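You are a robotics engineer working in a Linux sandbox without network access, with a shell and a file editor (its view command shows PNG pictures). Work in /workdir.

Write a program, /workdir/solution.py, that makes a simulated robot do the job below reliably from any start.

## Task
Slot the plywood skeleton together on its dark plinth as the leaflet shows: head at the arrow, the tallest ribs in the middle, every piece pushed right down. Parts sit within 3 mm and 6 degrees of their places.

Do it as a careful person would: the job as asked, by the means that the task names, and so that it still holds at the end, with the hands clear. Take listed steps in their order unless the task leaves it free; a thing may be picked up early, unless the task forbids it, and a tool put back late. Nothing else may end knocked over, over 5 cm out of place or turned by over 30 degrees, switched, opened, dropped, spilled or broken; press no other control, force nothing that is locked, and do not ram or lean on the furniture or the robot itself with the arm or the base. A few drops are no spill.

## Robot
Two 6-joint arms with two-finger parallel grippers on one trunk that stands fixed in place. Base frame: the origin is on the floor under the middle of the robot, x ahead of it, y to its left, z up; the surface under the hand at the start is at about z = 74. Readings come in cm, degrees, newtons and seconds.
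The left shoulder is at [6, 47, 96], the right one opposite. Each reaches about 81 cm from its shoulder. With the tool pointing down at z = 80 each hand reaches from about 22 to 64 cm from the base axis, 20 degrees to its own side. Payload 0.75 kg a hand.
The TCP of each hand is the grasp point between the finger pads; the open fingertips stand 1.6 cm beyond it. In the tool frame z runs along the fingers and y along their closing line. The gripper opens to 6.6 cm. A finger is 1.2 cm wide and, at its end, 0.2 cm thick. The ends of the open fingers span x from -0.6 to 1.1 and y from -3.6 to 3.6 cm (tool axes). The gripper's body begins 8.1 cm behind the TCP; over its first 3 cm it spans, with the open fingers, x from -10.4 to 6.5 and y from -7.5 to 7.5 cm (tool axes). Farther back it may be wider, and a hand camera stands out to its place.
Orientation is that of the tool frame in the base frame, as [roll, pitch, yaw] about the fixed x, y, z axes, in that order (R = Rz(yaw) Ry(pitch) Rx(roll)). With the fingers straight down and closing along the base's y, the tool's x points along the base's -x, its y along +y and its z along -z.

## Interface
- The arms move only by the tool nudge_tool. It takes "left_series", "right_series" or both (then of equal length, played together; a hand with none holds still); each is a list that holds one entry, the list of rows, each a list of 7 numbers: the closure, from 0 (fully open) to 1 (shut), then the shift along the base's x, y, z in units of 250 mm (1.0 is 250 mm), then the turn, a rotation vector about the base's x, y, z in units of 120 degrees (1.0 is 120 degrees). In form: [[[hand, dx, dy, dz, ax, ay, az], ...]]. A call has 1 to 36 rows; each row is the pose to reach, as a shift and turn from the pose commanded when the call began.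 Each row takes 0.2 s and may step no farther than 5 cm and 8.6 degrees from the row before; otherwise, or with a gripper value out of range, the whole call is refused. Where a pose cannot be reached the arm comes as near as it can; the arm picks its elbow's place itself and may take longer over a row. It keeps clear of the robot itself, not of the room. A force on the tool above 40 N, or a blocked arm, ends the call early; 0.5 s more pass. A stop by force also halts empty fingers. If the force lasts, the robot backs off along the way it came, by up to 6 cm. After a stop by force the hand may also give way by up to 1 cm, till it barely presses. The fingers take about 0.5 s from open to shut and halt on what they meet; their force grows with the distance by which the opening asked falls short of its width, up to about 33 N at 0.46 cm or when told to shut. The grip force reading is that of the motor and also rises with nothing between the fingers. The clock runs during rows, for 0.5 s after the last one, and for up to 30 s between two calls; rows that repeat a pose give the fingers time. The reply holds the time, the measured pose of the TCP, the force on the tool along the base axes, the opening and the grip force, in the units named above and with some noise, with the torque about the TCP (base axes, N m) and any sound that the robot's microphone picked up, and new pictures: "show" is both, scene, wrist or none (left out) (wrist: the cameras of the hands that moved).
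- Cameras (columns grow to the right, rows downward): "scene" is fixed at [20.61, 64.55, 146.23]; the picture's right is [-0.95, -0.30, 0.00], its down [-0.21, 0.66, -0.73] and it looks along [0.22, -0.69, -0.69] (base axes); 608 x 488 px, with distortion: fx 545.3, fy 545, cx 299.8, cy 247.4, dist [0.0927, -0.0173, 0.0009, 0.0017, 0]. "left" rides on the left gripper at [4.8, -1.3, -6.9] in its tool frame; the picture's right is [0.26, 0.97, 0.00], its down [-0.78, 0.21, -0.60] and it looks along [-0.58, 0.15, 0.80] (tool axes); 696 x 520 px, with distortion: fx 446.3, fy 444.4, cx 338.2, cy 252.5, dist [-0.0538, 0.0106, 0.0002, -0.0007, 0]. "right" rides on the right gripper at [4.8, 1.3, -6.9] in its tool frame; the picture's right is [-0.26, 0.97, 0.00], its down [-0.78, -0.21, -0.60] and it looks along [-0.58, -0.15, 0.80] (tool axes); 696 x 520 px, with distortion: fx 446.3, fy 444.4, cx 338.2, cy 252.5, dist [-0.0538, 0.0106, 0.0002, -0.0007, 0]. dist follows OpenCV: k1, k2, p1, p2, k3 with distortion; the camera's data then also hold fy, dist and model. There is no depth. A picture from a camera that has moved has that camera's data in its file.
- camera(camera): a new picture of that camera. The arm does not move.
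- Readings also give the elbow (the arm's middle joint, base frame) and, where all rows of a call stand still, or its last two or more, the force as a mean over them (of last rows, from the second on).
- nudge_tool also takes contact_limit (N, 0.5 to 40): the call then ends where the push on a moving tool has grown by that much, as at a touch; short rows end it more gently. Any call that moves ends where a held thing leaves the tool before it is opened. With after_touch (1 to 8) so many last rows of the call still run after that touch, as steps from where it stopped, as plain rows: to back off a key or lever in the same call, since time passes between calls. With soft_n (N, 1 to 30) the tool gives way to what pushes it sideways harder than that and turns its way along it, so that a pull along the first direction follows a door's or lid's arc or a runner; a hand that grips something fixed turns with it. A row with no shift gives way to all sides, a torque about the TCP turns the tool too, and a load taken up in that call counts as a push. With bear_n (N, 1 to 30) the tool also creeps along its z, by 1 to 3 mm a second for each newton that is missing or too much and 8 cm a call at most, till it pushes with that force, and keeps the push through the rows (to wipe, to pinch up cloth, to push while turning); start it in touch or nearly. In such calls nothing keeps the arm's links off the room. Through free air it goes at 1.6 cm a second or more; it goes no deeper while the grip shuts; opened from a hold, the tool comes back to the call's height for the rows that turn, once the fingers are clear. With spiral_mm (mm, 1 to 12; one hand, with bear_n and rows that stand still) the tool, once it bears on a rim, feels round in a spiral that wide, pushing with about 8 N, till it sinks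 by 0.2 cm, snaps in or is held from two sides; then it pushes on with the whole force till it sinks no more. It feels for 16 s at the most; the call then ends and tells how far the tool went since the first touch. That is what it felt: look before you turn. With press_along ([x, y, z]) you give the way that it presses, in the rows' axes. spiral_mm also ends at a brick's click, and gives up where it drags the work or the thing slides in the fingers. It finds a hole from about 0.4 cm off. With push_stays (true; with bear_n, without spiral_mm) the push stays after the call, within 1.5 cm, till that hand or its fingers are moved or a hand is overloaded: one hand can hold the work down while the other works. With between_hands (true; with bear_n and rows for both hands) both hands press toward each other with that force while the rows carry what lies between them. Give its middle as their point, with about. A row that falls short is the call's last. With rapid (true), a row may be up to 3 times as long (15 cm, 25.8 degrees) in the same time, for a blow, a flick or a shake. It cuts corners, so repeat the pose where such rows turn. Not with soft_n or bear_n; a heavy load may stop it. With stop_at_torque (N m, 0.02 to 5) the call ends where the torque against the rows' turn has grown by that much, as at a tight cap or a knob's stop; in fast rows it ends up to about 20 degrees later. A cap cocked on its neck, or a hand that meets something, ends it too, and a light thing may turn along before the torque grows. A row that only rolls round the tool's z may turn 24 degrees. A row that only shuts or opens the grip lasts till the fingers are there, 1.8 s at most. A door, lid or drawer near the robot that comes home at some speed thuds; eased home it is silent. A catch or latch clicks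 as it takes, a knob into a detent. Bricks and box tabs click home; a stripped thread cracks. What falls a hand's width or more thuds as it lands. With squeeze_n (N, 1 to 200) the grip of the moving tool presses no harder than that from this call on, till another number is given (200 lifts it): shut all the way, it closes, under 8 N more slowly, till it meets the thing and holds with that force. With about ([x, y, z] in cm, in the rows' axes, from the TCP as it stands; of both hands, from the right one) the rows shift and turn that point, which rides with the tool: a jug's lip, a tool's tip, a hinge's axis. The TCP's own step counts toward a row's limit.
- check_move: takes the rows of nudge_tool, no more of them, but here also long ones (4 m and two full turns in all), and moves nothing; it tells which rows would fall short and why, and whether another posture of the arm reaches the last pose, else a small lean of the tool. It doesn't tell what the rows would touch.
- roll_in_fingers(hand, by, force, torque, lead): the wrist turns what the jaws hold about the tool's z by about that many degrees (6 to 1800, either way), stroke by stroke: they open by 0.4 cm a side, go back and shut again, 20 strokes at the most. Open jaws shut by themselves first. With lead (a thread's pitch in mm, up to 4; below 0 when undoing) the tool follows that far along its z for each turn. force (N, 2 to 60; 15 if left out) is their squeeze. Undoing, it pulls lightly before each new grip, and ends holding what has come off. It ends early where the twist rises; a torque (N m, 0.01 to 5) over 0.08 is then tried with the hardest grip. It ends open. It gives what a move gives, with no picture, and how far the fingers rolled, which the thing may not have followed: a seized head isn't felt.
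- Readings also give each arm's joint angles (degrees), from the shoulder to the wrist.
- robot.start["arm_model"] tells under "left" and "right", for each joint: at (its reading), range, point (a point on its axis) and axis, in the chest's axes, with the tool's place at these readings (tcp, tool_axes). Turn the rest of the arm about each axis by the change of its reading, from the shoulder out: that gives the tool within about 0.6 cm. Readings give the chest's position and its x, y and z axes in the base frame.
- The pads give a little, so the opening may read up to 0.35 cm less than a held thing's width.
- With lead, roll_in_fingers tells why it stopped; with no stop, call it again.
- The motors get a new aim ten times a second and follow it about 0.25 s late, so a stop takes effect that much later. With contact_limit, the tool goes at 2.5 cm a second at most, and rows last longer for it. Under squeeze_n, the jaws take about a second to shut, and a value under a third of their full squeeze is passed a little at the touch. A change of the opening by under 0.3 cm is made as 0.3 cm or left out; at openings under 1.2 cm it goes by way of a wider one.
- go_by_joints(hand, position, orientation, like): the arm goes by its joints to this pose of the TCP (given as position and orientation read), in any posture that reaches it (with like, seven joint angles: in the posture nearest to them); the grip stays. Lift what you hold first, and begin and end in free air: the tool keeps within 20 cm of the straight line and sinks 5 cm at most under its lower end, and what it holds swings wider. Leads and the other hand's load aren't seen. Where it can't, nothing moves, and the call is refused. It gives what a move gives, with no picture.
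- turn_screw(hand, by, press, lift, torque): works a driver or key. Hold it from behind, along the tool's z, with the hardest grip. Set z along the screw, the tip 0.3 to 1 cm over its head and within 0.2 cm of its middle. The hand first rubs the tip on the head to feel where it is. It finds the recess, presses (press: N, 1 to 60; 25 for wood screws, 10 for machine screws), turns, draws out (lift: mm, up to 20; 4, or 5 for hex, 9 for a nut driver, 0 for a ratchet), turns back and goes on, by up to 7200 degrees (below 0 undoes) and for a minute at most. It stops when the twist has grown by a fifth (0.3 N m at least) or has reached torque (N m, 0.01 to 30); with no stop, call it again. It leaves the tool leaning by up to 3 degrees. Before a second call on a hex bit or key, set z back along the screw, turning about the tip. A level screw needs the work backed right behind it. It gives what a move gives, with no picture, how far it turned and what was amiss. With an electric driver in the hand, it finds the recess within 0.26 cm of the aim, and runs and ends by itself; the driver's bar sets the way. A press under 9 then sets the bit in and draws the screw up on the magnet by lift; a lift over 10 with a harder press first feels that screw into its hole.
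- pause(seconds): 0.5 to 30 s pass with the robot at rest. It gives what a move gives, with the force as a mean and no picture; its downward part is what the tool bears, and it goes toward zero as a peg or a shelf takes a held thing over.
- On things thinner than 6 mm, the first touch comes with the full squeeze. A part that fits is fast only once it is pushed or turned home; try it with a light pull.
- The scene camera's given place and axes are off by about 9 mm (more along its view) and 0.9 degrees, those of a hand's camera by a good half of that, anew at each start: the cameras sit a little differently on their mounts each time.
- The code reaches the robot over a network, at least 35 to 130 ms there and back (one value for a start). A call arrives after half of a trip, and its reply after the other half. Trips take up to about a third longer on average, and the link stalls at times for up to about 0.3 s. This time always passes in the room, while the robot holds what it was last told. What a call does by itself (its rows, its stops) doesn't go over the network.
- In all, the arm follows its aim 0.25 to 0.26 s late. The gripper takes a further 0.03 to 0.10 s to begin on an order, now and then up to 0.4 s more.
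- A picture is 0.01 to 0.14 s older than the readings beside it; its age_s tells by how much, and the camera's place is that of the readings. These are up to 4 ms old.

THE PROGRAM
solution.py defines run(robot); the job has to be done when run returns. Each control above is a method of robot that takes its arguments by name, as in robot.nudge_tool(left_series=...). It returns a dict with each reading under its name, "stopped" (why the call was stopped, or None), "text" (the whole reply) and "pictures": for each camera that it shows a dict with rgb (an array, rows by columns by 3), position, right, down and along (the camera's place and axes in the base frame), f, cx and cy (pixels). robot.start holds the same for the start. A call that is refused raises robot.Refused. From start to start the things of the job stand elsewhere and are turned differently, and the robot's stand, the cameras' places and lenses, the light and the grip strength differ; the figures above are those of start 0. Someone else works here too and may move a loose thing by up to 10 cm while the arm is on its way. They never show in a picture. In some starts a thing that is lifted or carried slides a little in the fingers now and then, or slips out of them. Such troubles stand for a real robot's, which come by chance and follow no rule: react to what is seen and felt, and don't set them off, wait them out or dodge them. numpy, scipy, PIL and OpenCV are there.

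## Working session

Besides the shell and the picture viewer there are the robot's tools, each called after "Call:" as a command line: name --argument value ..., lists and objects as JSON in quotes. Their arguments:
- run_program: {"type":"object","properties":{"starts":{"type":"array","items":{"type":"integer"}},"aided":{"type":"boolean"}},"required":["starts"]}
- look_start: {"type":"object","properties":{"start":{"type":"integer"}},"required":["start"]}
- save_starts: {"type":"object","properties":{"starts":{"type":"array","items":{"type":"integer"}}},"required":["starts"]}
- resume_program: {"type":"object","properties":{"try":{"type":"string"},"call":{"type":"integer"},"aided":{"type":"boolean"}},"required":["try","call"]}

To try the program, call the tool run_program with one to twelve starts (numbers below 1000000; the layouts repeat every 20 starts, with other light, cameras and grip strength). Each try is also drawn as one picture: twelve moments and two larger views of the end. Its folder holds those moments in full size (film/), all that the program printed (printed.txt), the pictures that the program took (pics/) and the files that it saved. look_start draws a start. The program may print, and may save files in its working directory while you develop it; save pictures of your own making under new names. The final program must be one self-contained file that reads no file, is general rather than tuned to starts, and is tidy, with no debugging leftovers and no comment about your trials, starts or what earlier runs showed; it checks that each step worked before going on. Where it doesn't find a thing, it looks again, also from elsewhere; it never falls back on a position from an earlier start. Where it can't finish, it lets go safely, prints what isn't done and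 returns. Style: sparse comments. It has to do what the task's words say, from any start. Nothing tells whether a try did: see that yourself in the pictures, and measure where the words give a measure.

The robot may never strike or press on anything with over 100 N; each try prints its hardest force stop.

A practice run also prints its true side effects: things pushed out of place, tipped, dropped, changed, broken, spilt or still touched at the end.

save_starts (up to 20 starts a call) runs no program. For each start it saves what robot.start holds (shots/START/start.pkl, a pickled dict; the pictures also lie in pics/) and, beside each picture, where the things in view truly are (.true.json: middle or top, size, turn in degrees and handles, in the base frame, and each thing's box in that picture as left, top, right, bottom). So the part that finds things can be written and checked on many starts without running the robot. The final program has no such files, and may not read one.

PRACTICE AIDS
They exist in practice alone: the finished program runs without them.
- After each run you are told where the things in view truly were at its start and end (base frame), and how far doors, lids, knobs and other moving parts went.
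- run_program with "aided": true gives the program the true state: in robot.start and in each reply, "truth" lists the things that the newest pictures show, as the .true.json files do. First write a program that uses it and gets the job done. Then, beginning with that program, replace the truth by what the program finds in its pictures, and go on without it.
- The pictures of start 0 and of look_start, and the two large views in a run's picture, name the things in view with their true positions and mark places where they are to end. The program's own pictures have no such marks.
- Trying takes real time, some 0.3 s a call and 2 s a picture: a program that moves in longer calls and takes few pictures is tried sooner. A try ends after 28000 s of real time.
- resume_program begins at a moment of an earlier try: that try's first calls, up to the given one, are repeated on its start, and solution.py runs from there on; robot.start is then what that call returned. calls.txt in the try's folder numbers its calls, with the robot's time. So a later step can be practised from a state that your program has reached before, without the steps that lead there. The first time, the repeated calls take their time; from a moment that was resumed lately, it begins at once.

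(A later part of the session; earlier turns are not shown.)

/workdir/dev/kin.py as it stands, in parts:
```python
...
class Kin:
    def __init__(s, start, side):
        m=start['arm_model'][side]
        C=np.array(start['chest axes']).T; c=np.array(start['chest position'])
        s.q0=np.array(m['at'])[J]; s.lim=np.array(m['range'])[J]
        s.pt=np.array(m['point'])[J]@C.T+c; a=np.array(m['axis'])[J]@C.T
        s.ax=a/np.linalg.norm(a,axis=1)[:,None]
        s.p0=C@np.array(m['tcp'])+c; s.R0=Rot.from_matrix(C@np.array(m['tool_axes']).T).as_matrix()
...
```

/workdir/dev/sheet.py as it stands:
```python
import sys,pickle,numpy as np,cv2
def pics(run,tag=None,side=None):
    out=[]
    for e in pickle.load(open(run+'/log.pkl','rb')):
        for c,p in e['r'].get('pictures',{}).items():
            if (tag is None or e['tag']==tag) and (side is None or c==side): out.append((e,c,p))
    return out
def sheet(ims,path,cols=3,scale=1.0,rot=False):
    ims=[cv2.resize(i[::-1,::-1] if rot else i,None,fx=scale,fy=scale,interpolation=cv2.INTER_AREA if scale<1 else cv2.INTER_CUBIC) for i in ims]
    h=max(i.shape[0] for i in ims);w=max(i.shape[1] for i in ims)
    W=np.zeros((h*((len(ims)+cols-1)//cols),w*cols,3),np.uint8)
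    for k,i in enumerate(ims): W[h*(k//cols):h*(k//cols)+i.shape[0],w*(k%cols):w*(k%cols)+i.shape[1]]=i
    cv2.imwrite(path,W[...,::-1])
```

View /workdir/tmp/a.png

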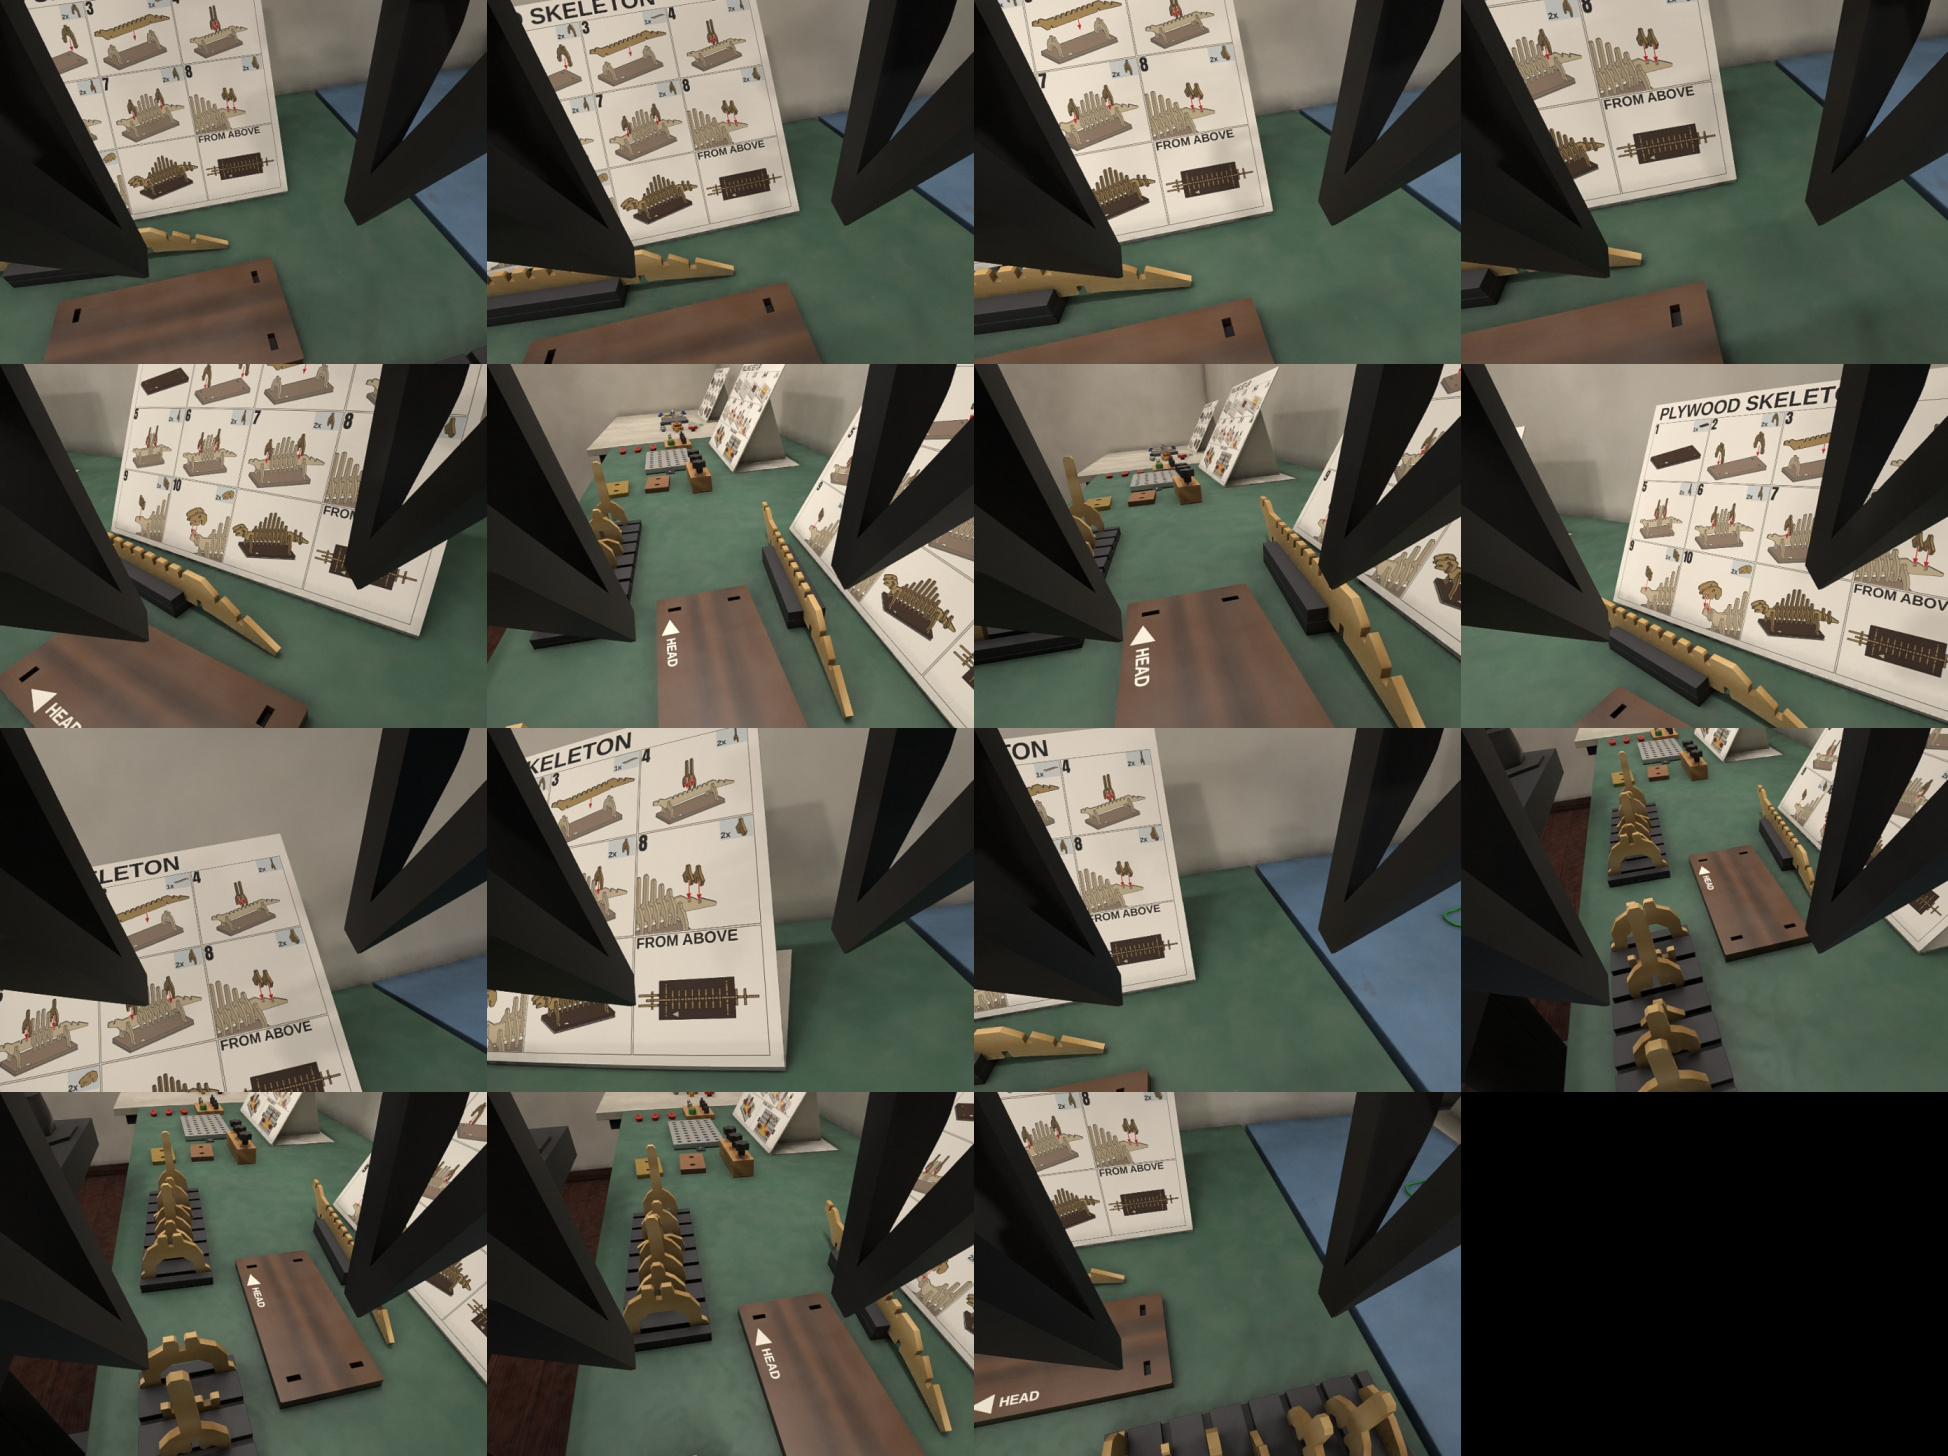

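View /workdir/tmp/b.png

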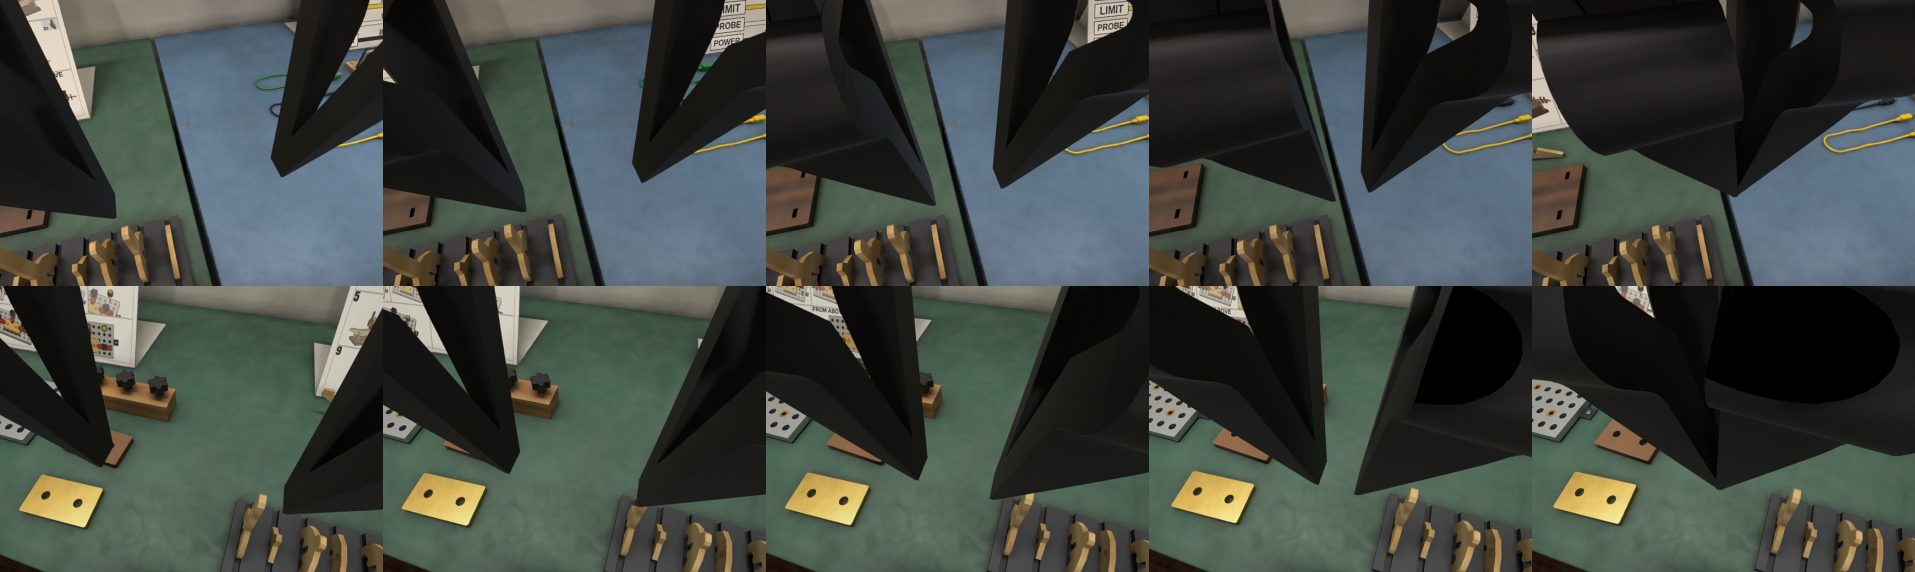

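```bash
cd /workdir; python3 -c "
import sys; sys.path.insert(0,'dev')
from sheet import *
P=pics('runs/004_start14','view','right'); Q=pics('runs/004_start14','view','left')
f=lambda p,x,y,w=260,h=260:p[2]['rgb'][::-1,::-1][y:y+h,x:x+w]
sheet([f(P[11],130,230,260,290),f(P[13],150,150,260,290),f(P[2],0,250,330,270),f(P[6],380,160,260,290),f(Q[11],300,230,260,290),f(Q[12],300,230,260,290)],'tmp/a.png',3,2.2)
sheet([p['rgb'] for e,c,p in Q],'tmp/b.png',5,0.55,True)
"
```

```text
(no output)
```

View /workdir/tmp/a.png

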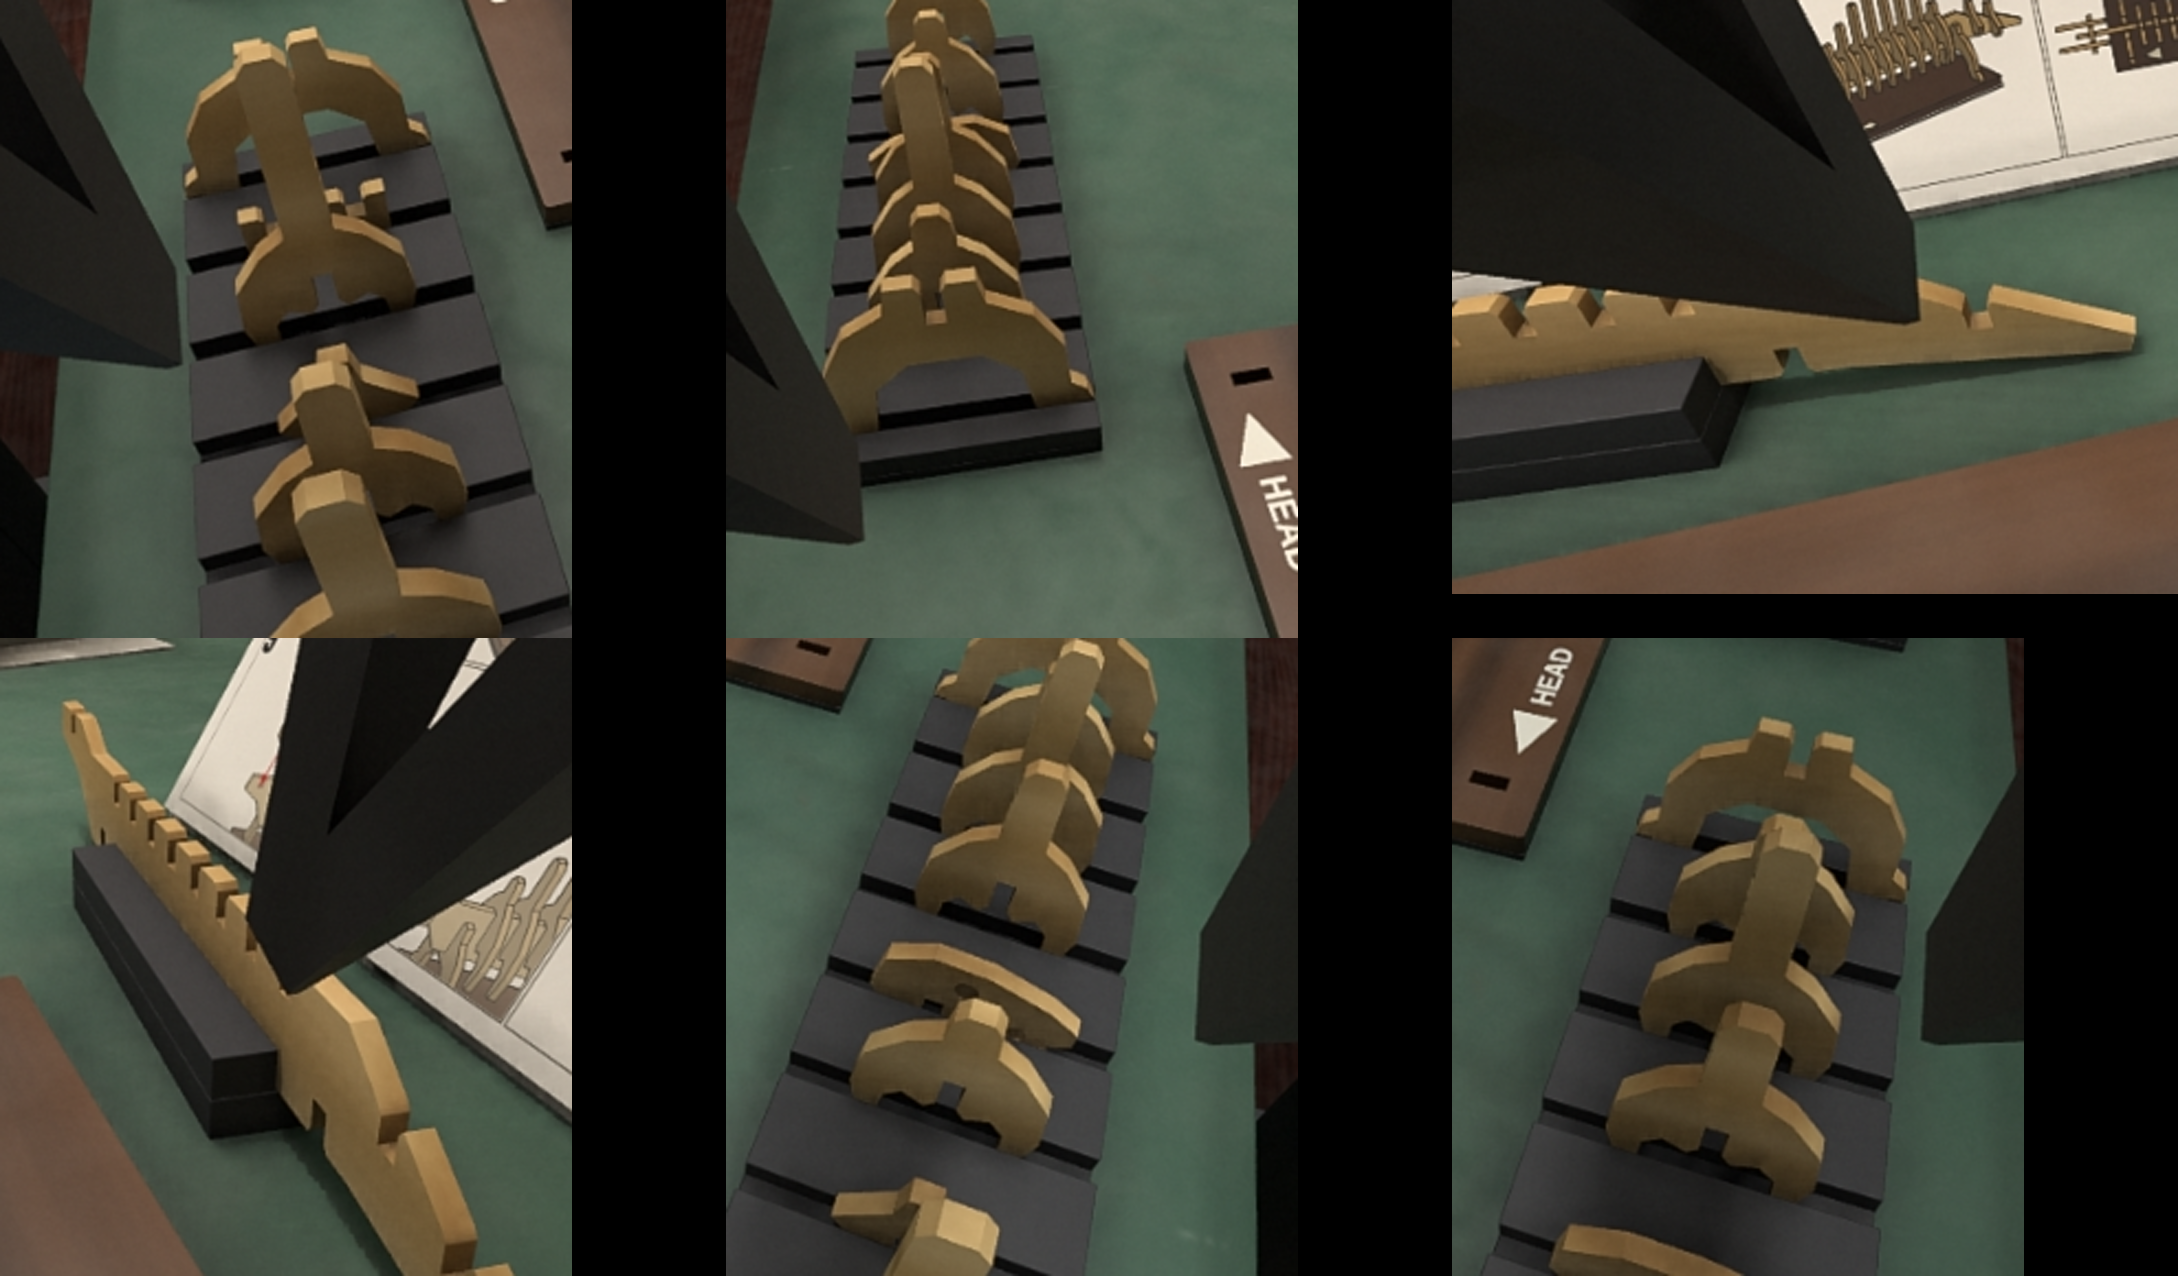

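```bash
cd /workdir; cat > dev/vis0.py <<'EOF'
import numpy as np, cv2
from scipy.spatial.transform import Rotation as Rot
def rv(v): return cv2.Rodrigues(np.radians(np.array(v,float)))[0]
def logr(R): return np.degrees(Rot.from_matrix(R).as_rotvec())
def rz(a): return rv([0, 0, a])
def ry(a): return rv([0, a, 0])
def rx(a): return rv([a, 0, 0])
def pose(p=(0,0,0),R=None):
    T=np.eye(4);T[:3,3]=p
    if R is not None:T[:3,:3]=R
    return T
def inv(T): return pose(-T[:3,:3].T@T[:3,3],T[:3,:3].T)
def app(T,P): return np.asarray(P)@T[:3,:3].T+T[:3,3]
def twist(d): return pose(d[:3],rv(d[3:]))
def untwist(T): return np.r_[T[:3,3],logr(T[:3,:3])]

class Solid:
    def __init__(s): s.faces=[];s.E=[];s.meta=[]
    def prism(s,poly,lo,hi,axes,kind,tag=None):
        poly=np.array(poly,float);M=np.eye(3)[list(axes)];n=len(poly)
        sg=np.sign(np.sum(poly[:,0]*np.roll(poly[:,1],-1)-poly[:,1]*np.roll(poly[:,0],-1)))
        A=np.c_[poly,np.full(n,lo)]@M;B=np.c_[poly,np.full(n,hi)]@M
        d=np.roll(poly,-1,0)-poly;N=np.c_[d[:,1],-d[:,0],np.zeros(n)]@M*sg;N/=np.linalg.norm(N,axis=1)[:,None]
        s.faces+=[(A,-M[2],kind),(B,M[2],kind)]
        for i in range(n):
            j=(i+1)%n
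            s.faces.append((np.array([A[i],A[j],B[j],B[i]]),N[i],kind))
            s.E+=[(A[i],A[j],N[i],-M[2]),(B[i],B[j],N[i],M[2])];s.meta+=[(tag,i,j),(tag,i,j)]
            if N[i]@N[i-1]<0.9: s.E.append((A[i],B[i],N[i],N[i-1]));s.meta.append((tag,i,i))
        return s
    def decal(s,poly,h,axes,kind,tag=None,sg=1):
        M=np.eye(3)[list(axes)];A=np.c_[np.array(poly,float),np.full(len(poly),h)]@M
        s.faces.append((A+sg*0.003*M[2],sg*M[2],kind))
        for i in range(len(A)):
            s.E.append((A[i],A[(i+1)%len(A)],sg*M[2],sg*M[2]));s.meta.append((tag,i,(i+1)%len(A)))
        return s
def rect(x,y,w,h): return [(x-w/2,y-h/2),(x+w/2,y-h/2),(x+w/2,y+h/2),(x-w/2,y+h/2)]

class View:
    def __init__(s,p):
        s.K=np.array([[p['f'],0,p['cx']],[0,p['fy'],p['cy']],[0,0,1]])
        s.h,s.w=p['rgb'].shape[:2]
        mx,my=cv2.initUndistortRectifyMap(s.K,np.array(p['dist'],float),None,s.K,(s.w,s.h),cv2.CV_32FC1)
        s.rgb=cv2.remap(p['rgb'],mx,my,cv2.INTER_CUBIC,borderMode=cv2.BORDER_REPLICATE)
        s.im=cv2.GaussianBlur(s.rgb.astype(np.float32),(0,0),0.7)
        s.T0=pose(p['position'],Rot.from_matrix(np.c_[p['right'],p['down'],p['along']]).as_matrix());s.T=s.T0.copy()
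    def pix(s,C): return C[...,:2]/C[...,2:]*s.K[[0,1],[0,1]]+s.K[:2,2]
    def render(s,items):
        Z=np.zeros((s.h,s.w),np.float32);ID=np.full((s.h,s.w),-1,np.int32);info=[]
        Ki=np.linalg.inv(s.K)
        for b,(sol,T) in enumerate(items):
            M=inv(s.T)@T
            for V,n,kind in sol.faces:
                C=app(M,V);n=M[:3,:3]@n;d=n@C[0]
                if d>-1e-3 or C[:,2].max()<1:continue
                if C[:,2].min()<1:
                    o=[]
                    for a,c in zip(C,np.roll(C,-1,0)):
                        if a[2]>=1:o.append(a)
                        if (a[2]>=1)!=(c[2]>=1):o.append(a+(c-a)*(1-a[2])/(c[2]-a[2]))
                    C=np.array(o)
                u=s.pix(C);x0,y0=np.maximum(u.min(0),0).astype(int);x1,y1=np.minimum(u.max(0)+2,(s.w,s.h)).astype(int)
                if x1<=x0 or y1<=y0:continue
                m=np.zeros((y1-y0,x1-x0),np.uint8);cv2.fillPoly(m,[np.round((u-(x0,y0))*16).astype(np.int32)],1,shift=4)
                a=n@Ki/d;z=np.minimum(a[0]*np.arange(x0,x1)[None]+a[1]*np.arange(y0,y1)[:,None]+a[2],1/C[:,2].min())
                m=(m>0)&(z>Z[y0:y1,x0:x1]);Z[y0:y1,x0:x1][m]=z[m];ID[y0:y1,x0:x1][m]=len(info);info.append((b,kind))
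        s.Z,s.ID,s.info=Z,ID,info
    def samples(s,sol,T,step=4):
        E=np.array(sol.E);M=inv(s.T)@T;eye=inv(M)[:3,3]
        f1=((eye-E[:,0])*E[:,2]).sum(1)>0;f2=((eye-E[:,0])*E[:,3]).sum(1)>0
        dist=np.linalg.norm((E[:,0]+E[:,1])/2-eye,axis=1)
        n=np.where(f1|f2,np.clip(np.linalg.norm(E[:,1]-E[:,0],axis=1)/dist*s.K[0,0]/step,1,80),0).astype(int)
        e=np.repeat(np.arange(len(E)),n);t=(np.arange(n.sum())-np.repeat(np.cumsum(n)-n,n)+.5)/n[e]
        D=E[e,1]-E[e,0];P=E[e,0]+t[:,None]*D;C=app(M,P);C[:,2]=np.maximum(C[:,2],.5);u=s.pix(C)
        g=s.pix(C+1e-3*D@M[:3,:3].T)-u;ln=np.linalg.norm(g,axis=1)+1e-9;g/=ln[:,None];N=np.c_[-g[:,1],g[:,0]]
        ok=(C[:,2]>1.5)&(u>6).all(1)&(u<(s.w-7,s.h-7)).all(1)&(ln*1e3*np.minimum(t,1-t)>1.8)
        at=lambda B,k:B[tuple(np.clip(np.round(u+k*N).astype(int),0,(s.w-1,s.h-1)).T[::-1])]
        zf=np.minimum(np.minimum(at(s.Z,0),at(s.Z,1)),at(s.Z,-1))
        ok&=(zf*(C[:,2]-0.25)<1)&(at(s.ID,1.6)!=at(s.ID,-1.6))&(at(s.ID,1.6)==at(s.ID,3.2))&(at(s.ID,-1.6)==at(s.ID,-3.2))
        return P[ok],u[ok],N[ok],e[ok],t[ok]
    def profile(s,u,N,R):
        k=np.arange(-R-1,R+2,dtype=np.float32);G=np.c_[N[:,1],-N[:,0]];o=0
        for a in(-1,0,1):
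            X=(u+a*G)[:,None]+k[None,:,None]*N[:,None];X=X.astype(np.float32)
            o=o+cv2.remap(s.im,X[...,0],X[...,1],cv2.INTER_LINEAR,borderMode=cv2.BORDER_REPLICATE)/3
        return o
    def edges(s,u,N,R):
        if len(u)==0: return np.zeros(0),np.zeros(0)
        p=s.profile(u,N,R+1);g=np.linalg.norm(p[:,2:]-p[:,:-2],axis=2)/2
        c=g[:,1:-1];k=np.arange(-R,R+1)
        sc=np.where((c>=g[:,:-2])&(c>=g[:,2:]),np.minimum(c,8),0)*np.exp(-.5*(k/(.7*R))**2)
        i=sc.argmax(1);r=np.arange(len(u));a,b,c=g[r,i],g[r,i+1],g[r,i+2]
        off=k[i]+np.clip(.5*(a-c)/np.minimum(a-2*b+c,-1e-6),-.6,.6)
        return off,np.clip((b-1.5)/4,0,1)*(sc.max(1)>0)
    def jac(s,C,N):
        f=s.K[[0,1],[0,1]];g=N*f/C[:,2:];g=np.c_[g,-(g*C[:,:2]).sum(1)/C[:,2]]
        return g
    def draw(s,items,scale=1,col=(0,255,255)):
        s.render(items);im=cv2.resize(s.rgb,None,fx=scale,fy=scale,interpolation=cv2.INTER_CUBIC)
        for sol,T in items:
            u=s.samples(sol,T,3)[1]
            for x,y in np.round((u+.5)*scale-.5).astype(int): im[y,x]=col
        return im
    def rectify(s,T,x0,x1,y0,y1,axes,h,ppc):
        X,Y=np.meshgrid(np.arange(x0,x1,1/ppc),np.arange(y1,y0,-1/ppc))
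        P=np.stack([X,Y,np.full_like(X,h)],-1)@np.eye(3)[list(axes)]
        u=s.pix(app(inv(s.T)@T,P)).astype(np.float32)
        return cv2.remap(s.rgb,u[...,0],u[...,1],cv2.INTER_CUBIC)

def fit_cam(v,items,use,Rs=(30,20,12,8,5,3,3),sig=(1.5,1.5,1.5,4,4,4)):
    T0=v.T.copy()
    for R in Rs:
        v.render(items);PW=[];NN=[];TG=[];W=[]
        for b in use:
            P,u,N,_,_=v.samples(*items[b]);off,w=v.edges(u,N,R)
            PW.append(app(items[b][1],P));NN.append(N);TG.append((u*N).sum(1)+off);W.append(w)
        PW,N,TG,W=map(np.concatenate,(PW,NN,TG,W))
        if len(W)<10: return 0,0,0
        for it in range(6):
            C=app(inv(v.T),PW);r=TG-(v.pix(C)*N).sum(1);g=v.jac(C,N)
            J=-np.c_[g,np.cross(C,g)*np.pi/180];c=max(.6,R/(1.5+it));w=W/(1+(r/c)**2)**2/c**2
            L=np.diag(1/np.array(sig)**2)
            d=np.linalg.solve(J.T@(J*w[:,None])+L,J.T@(w*r)-L@untwist(inv(T0)@v.T));v.T=v.T@twist(d)
    v.cov=np.linalg.inv(J.T@(J*w[:,None])+L)
    inl=(np.abs(r)<1)&(W>.3)
    return len(r),inl.sum(),np.sqrt(np.mean(r[inl]**2)) if inl.any() else 9
def grid(im,x0,y1,ppc,step=1.0):
    im=im.copy();h,w=im.shape[:2];o=im.copy()
    for x in np.arange(np.ceil(x0/step)*step,x0+w/ppc,step):
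        X=int(round((x-x0)*ppc));cv2.line(o,(X,0),(X,h),(0,255,255),1);cv2.putText(im,'%g'%x,(X+2,12),0,.4,(255,255,255));cv2.putText(o,'%g'%x,(X+2,12),0,.4,(255,255,255))
    for y in np.arange(np.floor(y1/step)*step,y1-h/ppc,-step):
        Y=int(round((y1-y)*ppc));cv2.line(o,(0,Y),(w,Y),(0,255,255),1);cv2.putText(im,'%g'%y,(2,Y-2),0,.4,(255,255,255));cv2.putText(o,'%g'%y,(2,Y-2),0,.4,(255,255,255))
    return cv2.addWeighted(im,.65,o,.35,0)
EOF
python3 -c "
import sys; sys.path.insert(0,'dev')
from sheet import *; from vis0 import *
P=pics('runs/004_start14','view')
pl=Solid().prism(rect(0,0,22.4,10.8),0,1.4,(0,1,2),1)
T=pose((47.9,-4.1,74),rz(-90))
ims=[];V=[]
for k,(e,c,p) in enumerate(P):
    v=View(p); 
    if k in (0,5,11,12,13,14,15,20,26,27,28,29): ims.append(v.draw([(pl,T)]))
sheet(ims,'tmp/a.png',4,0.7,True)
"
```

```text
(no output)
```

View /workdir/tmp/a.png

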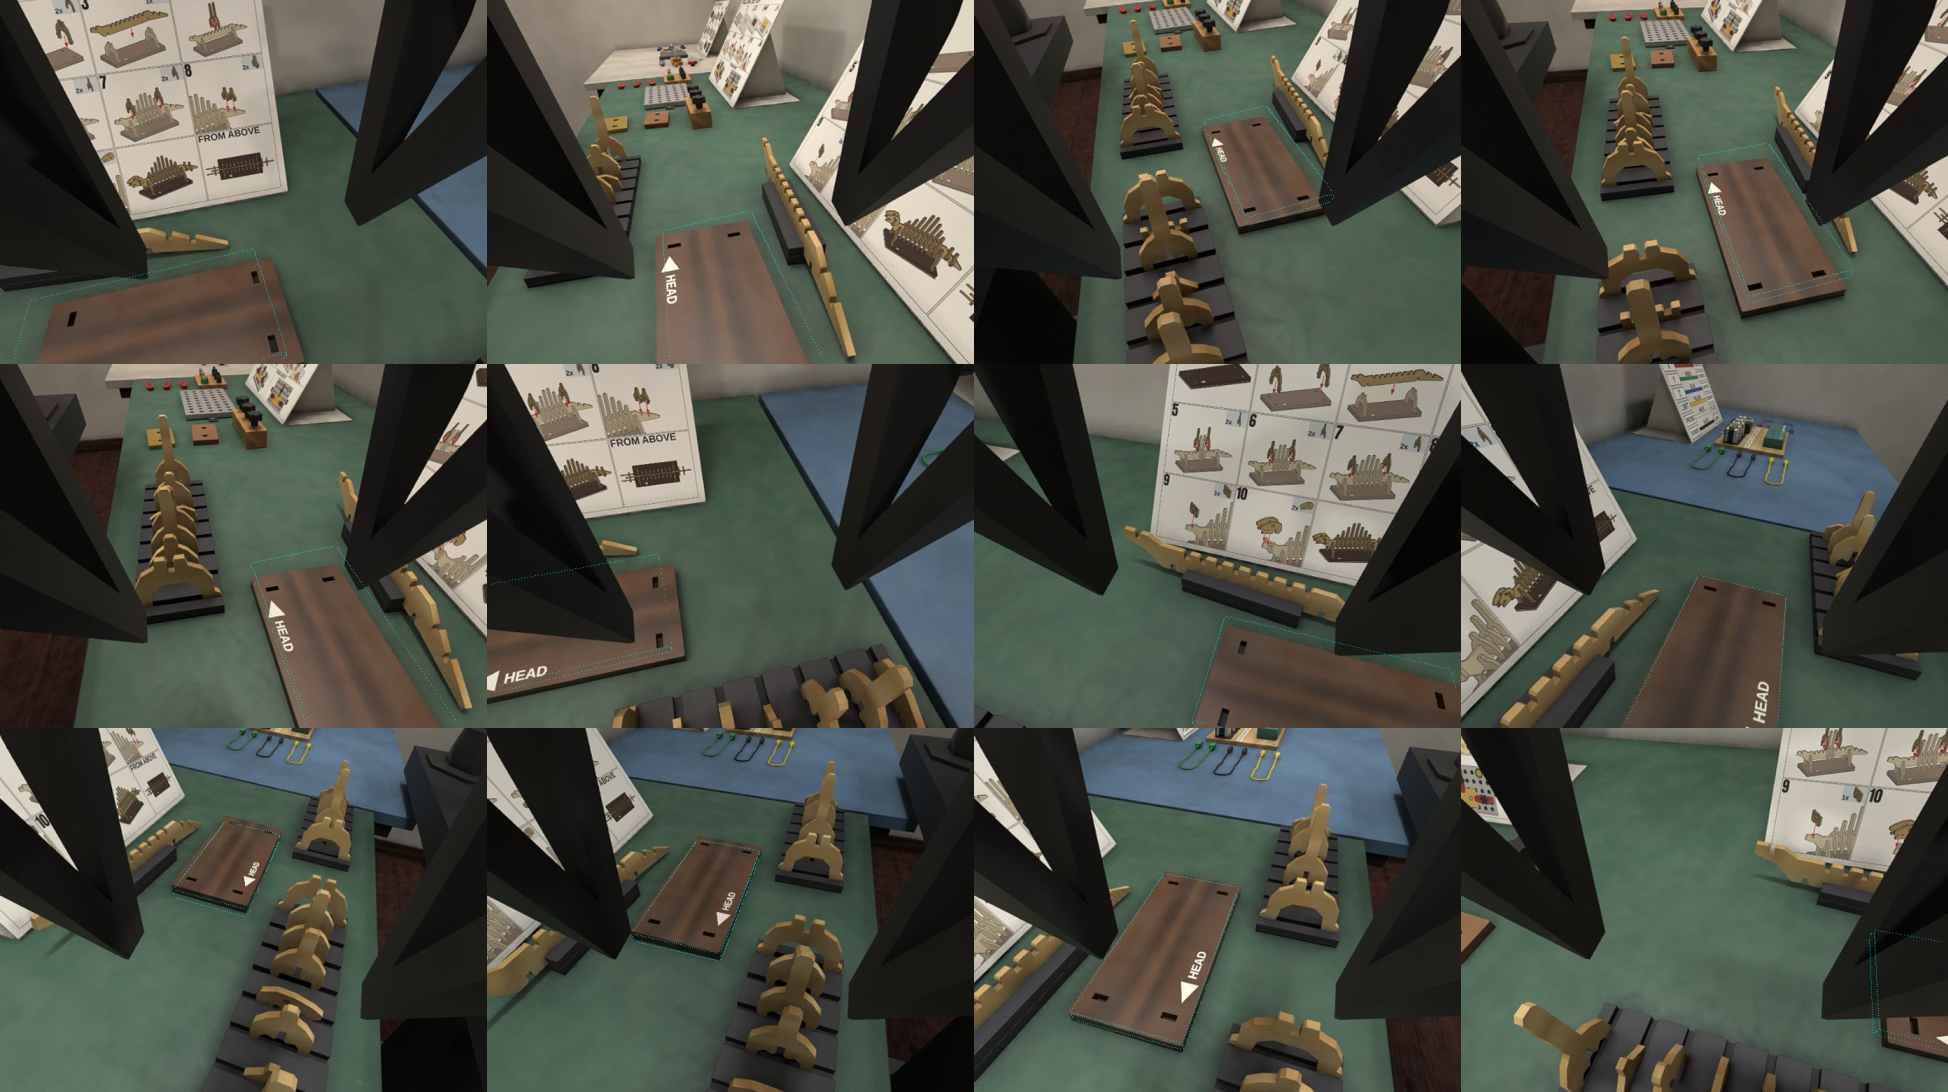

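```bash
cd /workdir; python3 -c "
import sys; sys.path.insert(0,'dev')
from sheet import *; from vis0 import *
np.set_printoptions(precision=2,suppress=True)
P=pics('runs/004_start14','view')
pl=Solid().prism(rect(0,0,22.4,10.8),0,1.4,(0,1,2),1)
T=pose((47.9,-4.1,74),rz(-90))
ims=[]
for k in (27,28,12):
    v=View(P[k][2])
    if k==12: v.T=v.T@twist([0,0,0,1.8,-1.3,0])
    print(fit_cam(v,[(pl,T)],[0],Rs=(10,8,6,5,3,3,3)),untwist(inv(v.T0)@v.T))
    ims.append(grid(v.rectify(T,-12,12,-6,6,(0,1,2),1.4,40),-12,6,40))
sheet(ims,'tmp/a.png',2)
"
```

```text
(202, np.int64(199), np.float64(0.14242772933179515)) [-0.15  0.36  0.8   0.86  0.27 -0.77]
(290, np.int64(282), np.float64(0.13068162595603502)) [-0.1   0.4   0.78  0.7   0.5  -0.74]
(294, np.int64(75), np.float64(0.33238016882593)) [ 0.25  1.15  1.89  4.85 -2.26 -2.11]
```

View /workdir/tmp/a.png

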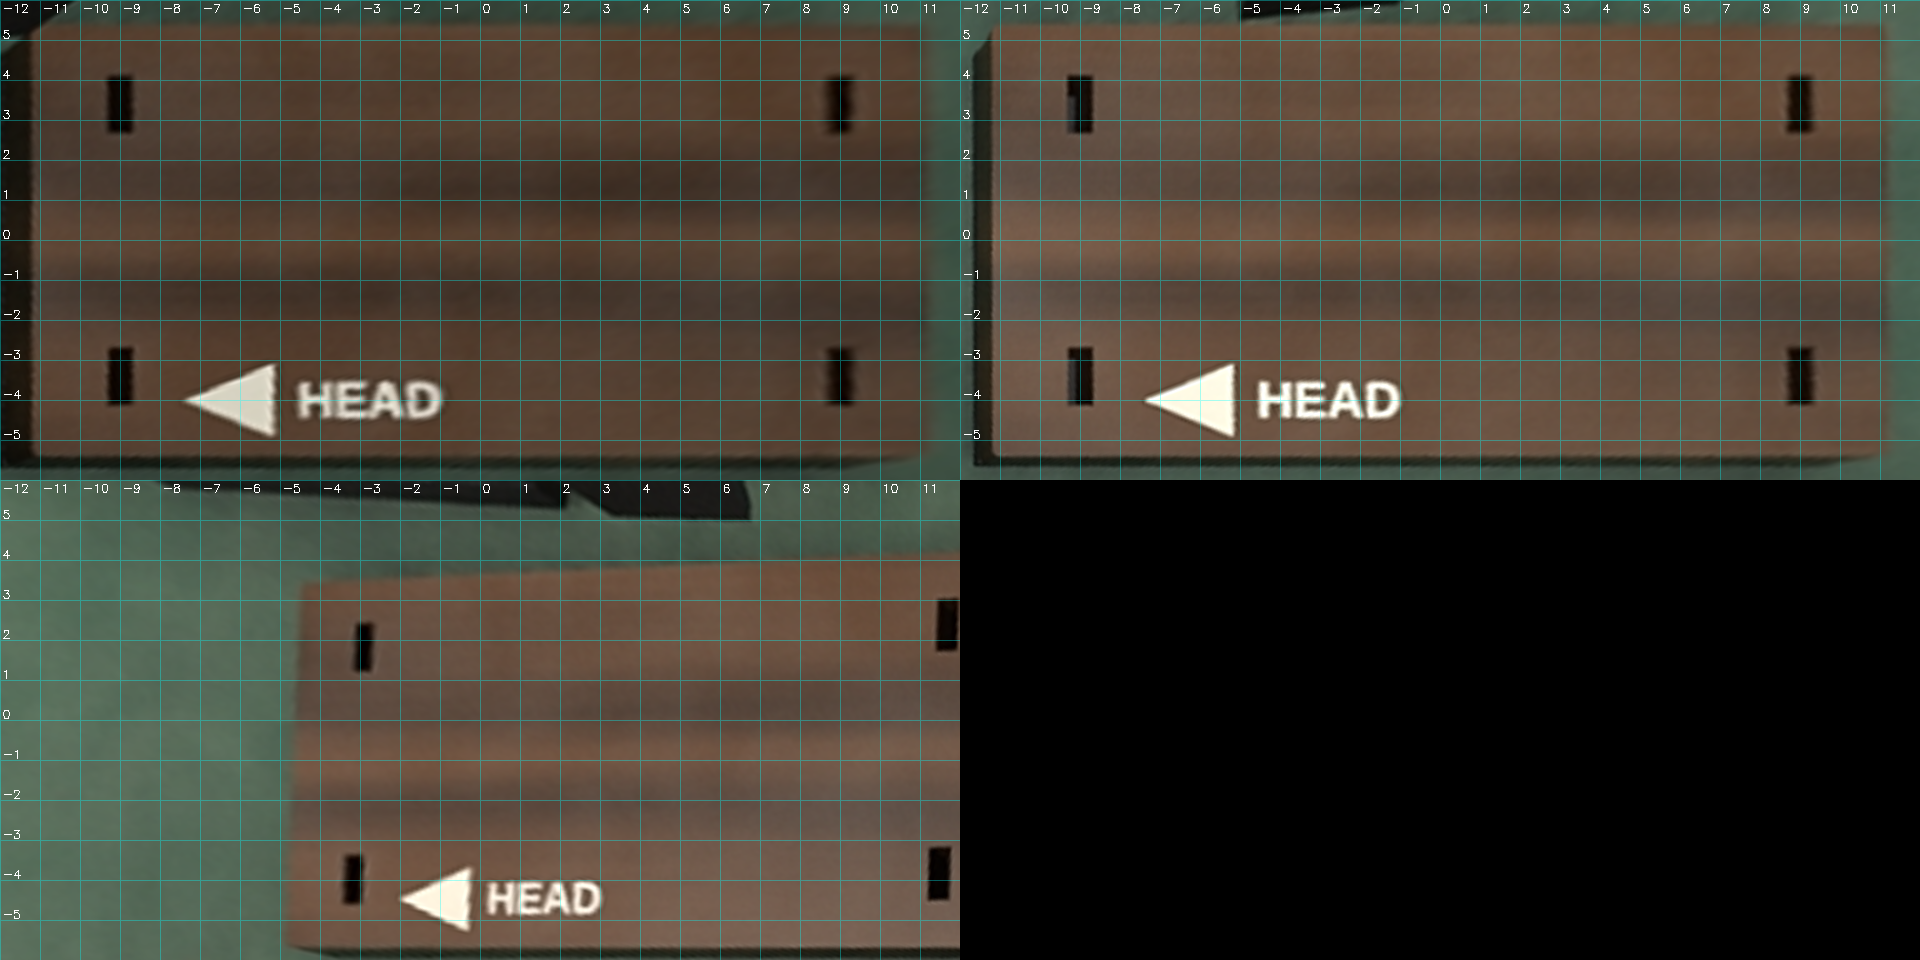

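```bash
cd /workdir; cat >> dev/vis0.py <<'EOF'

def coarse(v,items,use,R=40):
    v.render(items);S=[v.samples(*items[b],step=5) for b in use]
    u=np.concatenate([s[1] for s in S]);N=np.concatenate([s[2] for s in S])
    if len(u)<10:return
    im=cv2.GaussianBlur(v.im,(0,0),1.5);gx=cv2.Sobel(im,-1,1,0)/8;gy=cv2.Sobel(im,-1,0,1)/8
    b=np.round(np.arctan2(N[:,1],N[:,0])/np.pi*8).astype(int)%8;sc=0
    for k in range(8):
        c,s=np.cos(k*np.pi/8),np.sin(k*np.pi/8)
        g=np.linalg.norm(c*gx+s*gy,axis=2);t=np.linalg.norm(c*gy-s*gx,axis=2)
        g=np.pad(cv2.dilate(np.clip(g-t,0,3),np.ones((3,3))),R)
        for x,y in np.round(u[b==k]).astype(int): sc=sc+g[y:y+2*R+1,x:x+2*R+1]
    y,x=np.unravel_index(sc.argmax(),sc.shape);d=np.array([x-R,y-R])
    a=np.r_[(u.mean(0)-v.K[:2,2])/v.K[0,0],1];c=a+np.r_[d/v.K[0,0],0]
    w=np.cross(c,a)/np.linalg.norm(a)/np.linalg.norm(c)
    v.T=v.T@twist(np.r_[0,0,0,np.degrees(w)])
EOF
cat > dev/models0.py <<'EOF'
from vis0 import *
def plinth():
    pl=Solid().prism(rect(0,0,22.4,10.8),0,1.4,(0,1,2),1)
    for x in(-9,9):
        for y in(-3.4,3.4): pl.decal(rect(x,y,.64,1.42),1.4,(0,1,2),2)
    pl.decal([(-7.4,-4),(-5.15,-4.92),(-5.15,-3.08)],1.4,(0,1,2),3)
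    return pl
EOF
python3 -c "
import sys; sys.path.insert(0,'dev')
from sheet import *; from models0 import *
np.set_printoptions(precision=2,suppress=True)
P=pics('runs/004_start14','view')
pl=plinth()
T=pose((47.9,-4.1,74),rz(-90))
V=[]
for k in range(30):
    v=View(P[k][2]); coarse(v,[(pl,T)],[0])
    r=fit_cam(v,[(pl,T)],[0],Rs=(10,8,6,5,3,3,3));V.append(v)
    if r[1]>60: print(k,r[0],r[1],round(r[2],2),untwist(inv(v.T0)@v.T),np.sqrt(np.diag(v.cov)), 'world',v.T[:3,3]-v.T0[:3,3],logr(v.T[:3,:3]@v.T0[:3,:3].T))
pickle.dump([v.T for v in V],open('tmp/T14.pkl','wb'))
TR=pose((34.4,-10.5,74),rz(-90)); TL=pose((34.2,5.7,74),rz(-92))
ims=[grid(V[28].rectify(TR,-4,8,-7,7,(0,1,2),1.7,40),-4,7,40),grid(V[12].rectify(TR,-4,8,-7,7,(0,1,2),1.7,40),-4,7,40),grid(V[11].rectify(TR,-4,8,-7,7,(0,1,2),1.7,40),-4,7,40),grid(V[13].rectify(TL,-8,4,-7,7,(0,1,2),1.7,40),-8,7,40)]
ims+=[grid(V[28].rectify(TR,-6,6,-1,9,(1,2,0),-.3,40),-6,9,40),grid(V[13].rectify(TL,-6,6,-1,9,(1,2,0),.3,40),-6,9,40),grid(V[28].rectify(TR,-6,6,-1,9,(1,2,0),-1.8,40),-6,9,40),grid(V[13].rectify(TL,-6,6,-1,9,(1,2,0),1.8,40),-6,9,40)]
sheet(ims,'tmp/a.png',4)
"
```

```text
0 158 158 0.1 [ 0.27 -0.47 -0.4  -2.37  2.7  -0.09] [0.12 0.15 0.06 0.26 0.19 0.08] world [-0.53  0.41 -0.05] [ 1.13 -2.81  1.94]
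1 132 132 0.09 [ 0.27 -0.36 -0.58 -1.8   3.09 -0.02] [0.2  0.25 0.09 0.51 0.37 0.14] world [-0.6   0.42  0.05] [ 1.15 -2.39  2.4 ]
2 104 104 0.13 [ 0.29 -0.18 -0.55 -1.66  3.03 -0.11] [0.2  0.23 0.1  0.56 0.45 0.18] world [-0.47  0.4   0.18] [ 1.1  -2.2   2.43]
3 102 102 0.1 [ 0.22 -0.21 -0.29 -2.15  2.62 -0.33] [0.15 0.24 0.09 0.65 0.39 0.14] world [-0.29  0.3   0.06] [ 0.95 -2.58  2.01]
4 185 137 0.26 [ 0.35 -0.24 -0.09 -3.68  0.97 -1.76] [0.07 0.06 0.05 0.16 0.15 0.08] world [-0.37  0.2  -0.11] [ 1.24 -3.72  1.48]
5 183 183 0.13 [ 0.24 -0.06  0.06 -1.8  -1.   -2.89] [0.09 0.08 0.05 0.13 0.11 0.15] world [-0.23  0.08 -0.06] [ 1.11 -3.34  0.5 ]
6 180 176 0.14 [ 0.2  -0.1  -0.04 -1.56 -0.93 -2.93] [0.04 0.03 0.03 0.08 0.08 0.1 ] world [-0.22 -0.03 -0.05] [ 0.86 -3.34  0.16]
11 235 226 0.16 [ 0.04  0.05 -0.   -1.42 -1.13 -2.97] [0.07 0.07 0.06 0.09 0.09 0.09] world [-0.03  0.04  0.04] [ 0.72 -3.23  1.08]
12 326 322 0.14 [ 0.16  0.12  0.09 -2.01 -0.8  -2.73] [0.05 0.06 0.03 0.08 0.08 0.08] world [-0.12  0.18  0.03] [ 1.37 -2.97  1.21]
13 227 227 0.12 [ 0.21 -0.01  0.03 -2.73 -0.27 -2.41] [0.1  0.08 0.08 0.13 0.15 0.12] world [-0.2   0.07 -0.02] [ 2.21 -2.57  1.37]
14 249 203 0.31 [ 0.83 -0.17 -0.51 -2.38  1.21 -0.66] [0.15 0.1  0.08 0.15 0.26 0.1 ] world [-0.21  0.92  0.28] [-0.01 -2.41  1.33]
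15 147 124 0.26 [ 0.61 -1.   -0.41 -3.42 -0.51 -1.41] [0.25 0.6  0.18 1.04 0.38 0.22] world [-1.1   0.33 -0.46] [-0.47 -3.64  0.71]
16 117 117 0.08 [-0.34  0.35  0.8  -0.84  0.61 -0.57] [0.23 0.29 0.14 0.62 0.45 0.2 ] world [ 0.92 -0.13 -0.13] [ 0.06 -0.77  0.89]
17 78 78 0.11 [-0.35  0.36  0.84 -0.59  0.66 -0.49] [0.25 0.27 0.11 0.67 0.58 0.26] world [ 0.96 -0.14 -0.14] [ 0.09 -0.51  0.87]
18 89 89 0.13 [-0.45  0.3   0.77 -0.58  1.25 -0.31] [0.19 0.25 0.1  0.71 0.5  0.2 ] world [ 0.86 -0.26 -0.28] [ 0.74 -0.34  1.15]
19 150 102 0.19 [-0.34  0.35  0.88  0.3   0.96 -0.19] [0.24 0.23 0.12 0.6  0.5  0.43] world [ 0.6  -0.78 -0.21] [0.56 0.11 0.86]
20 172 172 0.09 [-0.21  0.33  0.87  0.84  0.48 -0.74] [0.09 0.1  0.06 0.16 0.12 0.14] world [ 0.   -0.94 -0.16] [0.8  0.58 0.71]
21 163 163 0.09 [-0.2   0.29  0.96  0.7   0.14 -0.71] [0.04 0.04 0.03 0.1  0.08 0.09] world [ 0.01 -1.02 -0.11] [0.6  0.74 0.33]
22 63 63 0.1 [-0.12  0.25  0.96 -0.01  0.44 -0.41] [0.33 0.26 0.25 0.45 0.58 0.43] world [ 0.76 -0.63 -0.19] [-0.12  0.13  0.58]
26 185 185 0.17 [-0.28  0.25  0.87  0.98  0.23 -0.95] [0.09 0.07 0.08 0.09 0.12 0.11] world [-0.1  -0.86 -0.38] [0.89 0.8  0.71]
27 248 245 0.14 [-0.15  0.35  0.8   0.85  0.27 -0.76] [0.06 0.06 0.05 0.08 0.09 0.08] world [ 0.05 -0.84 -0.29] [0.76 0.57 0.69]
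28 352 344 0.14 [-0.1   0.41  0.78  0.71  0.49 -0.75] [0.05 0.05 0.02 0.07 0.07 0.07] world [ 0.1  -0.85 -0.23] [0.68 0.38 0.85]
```

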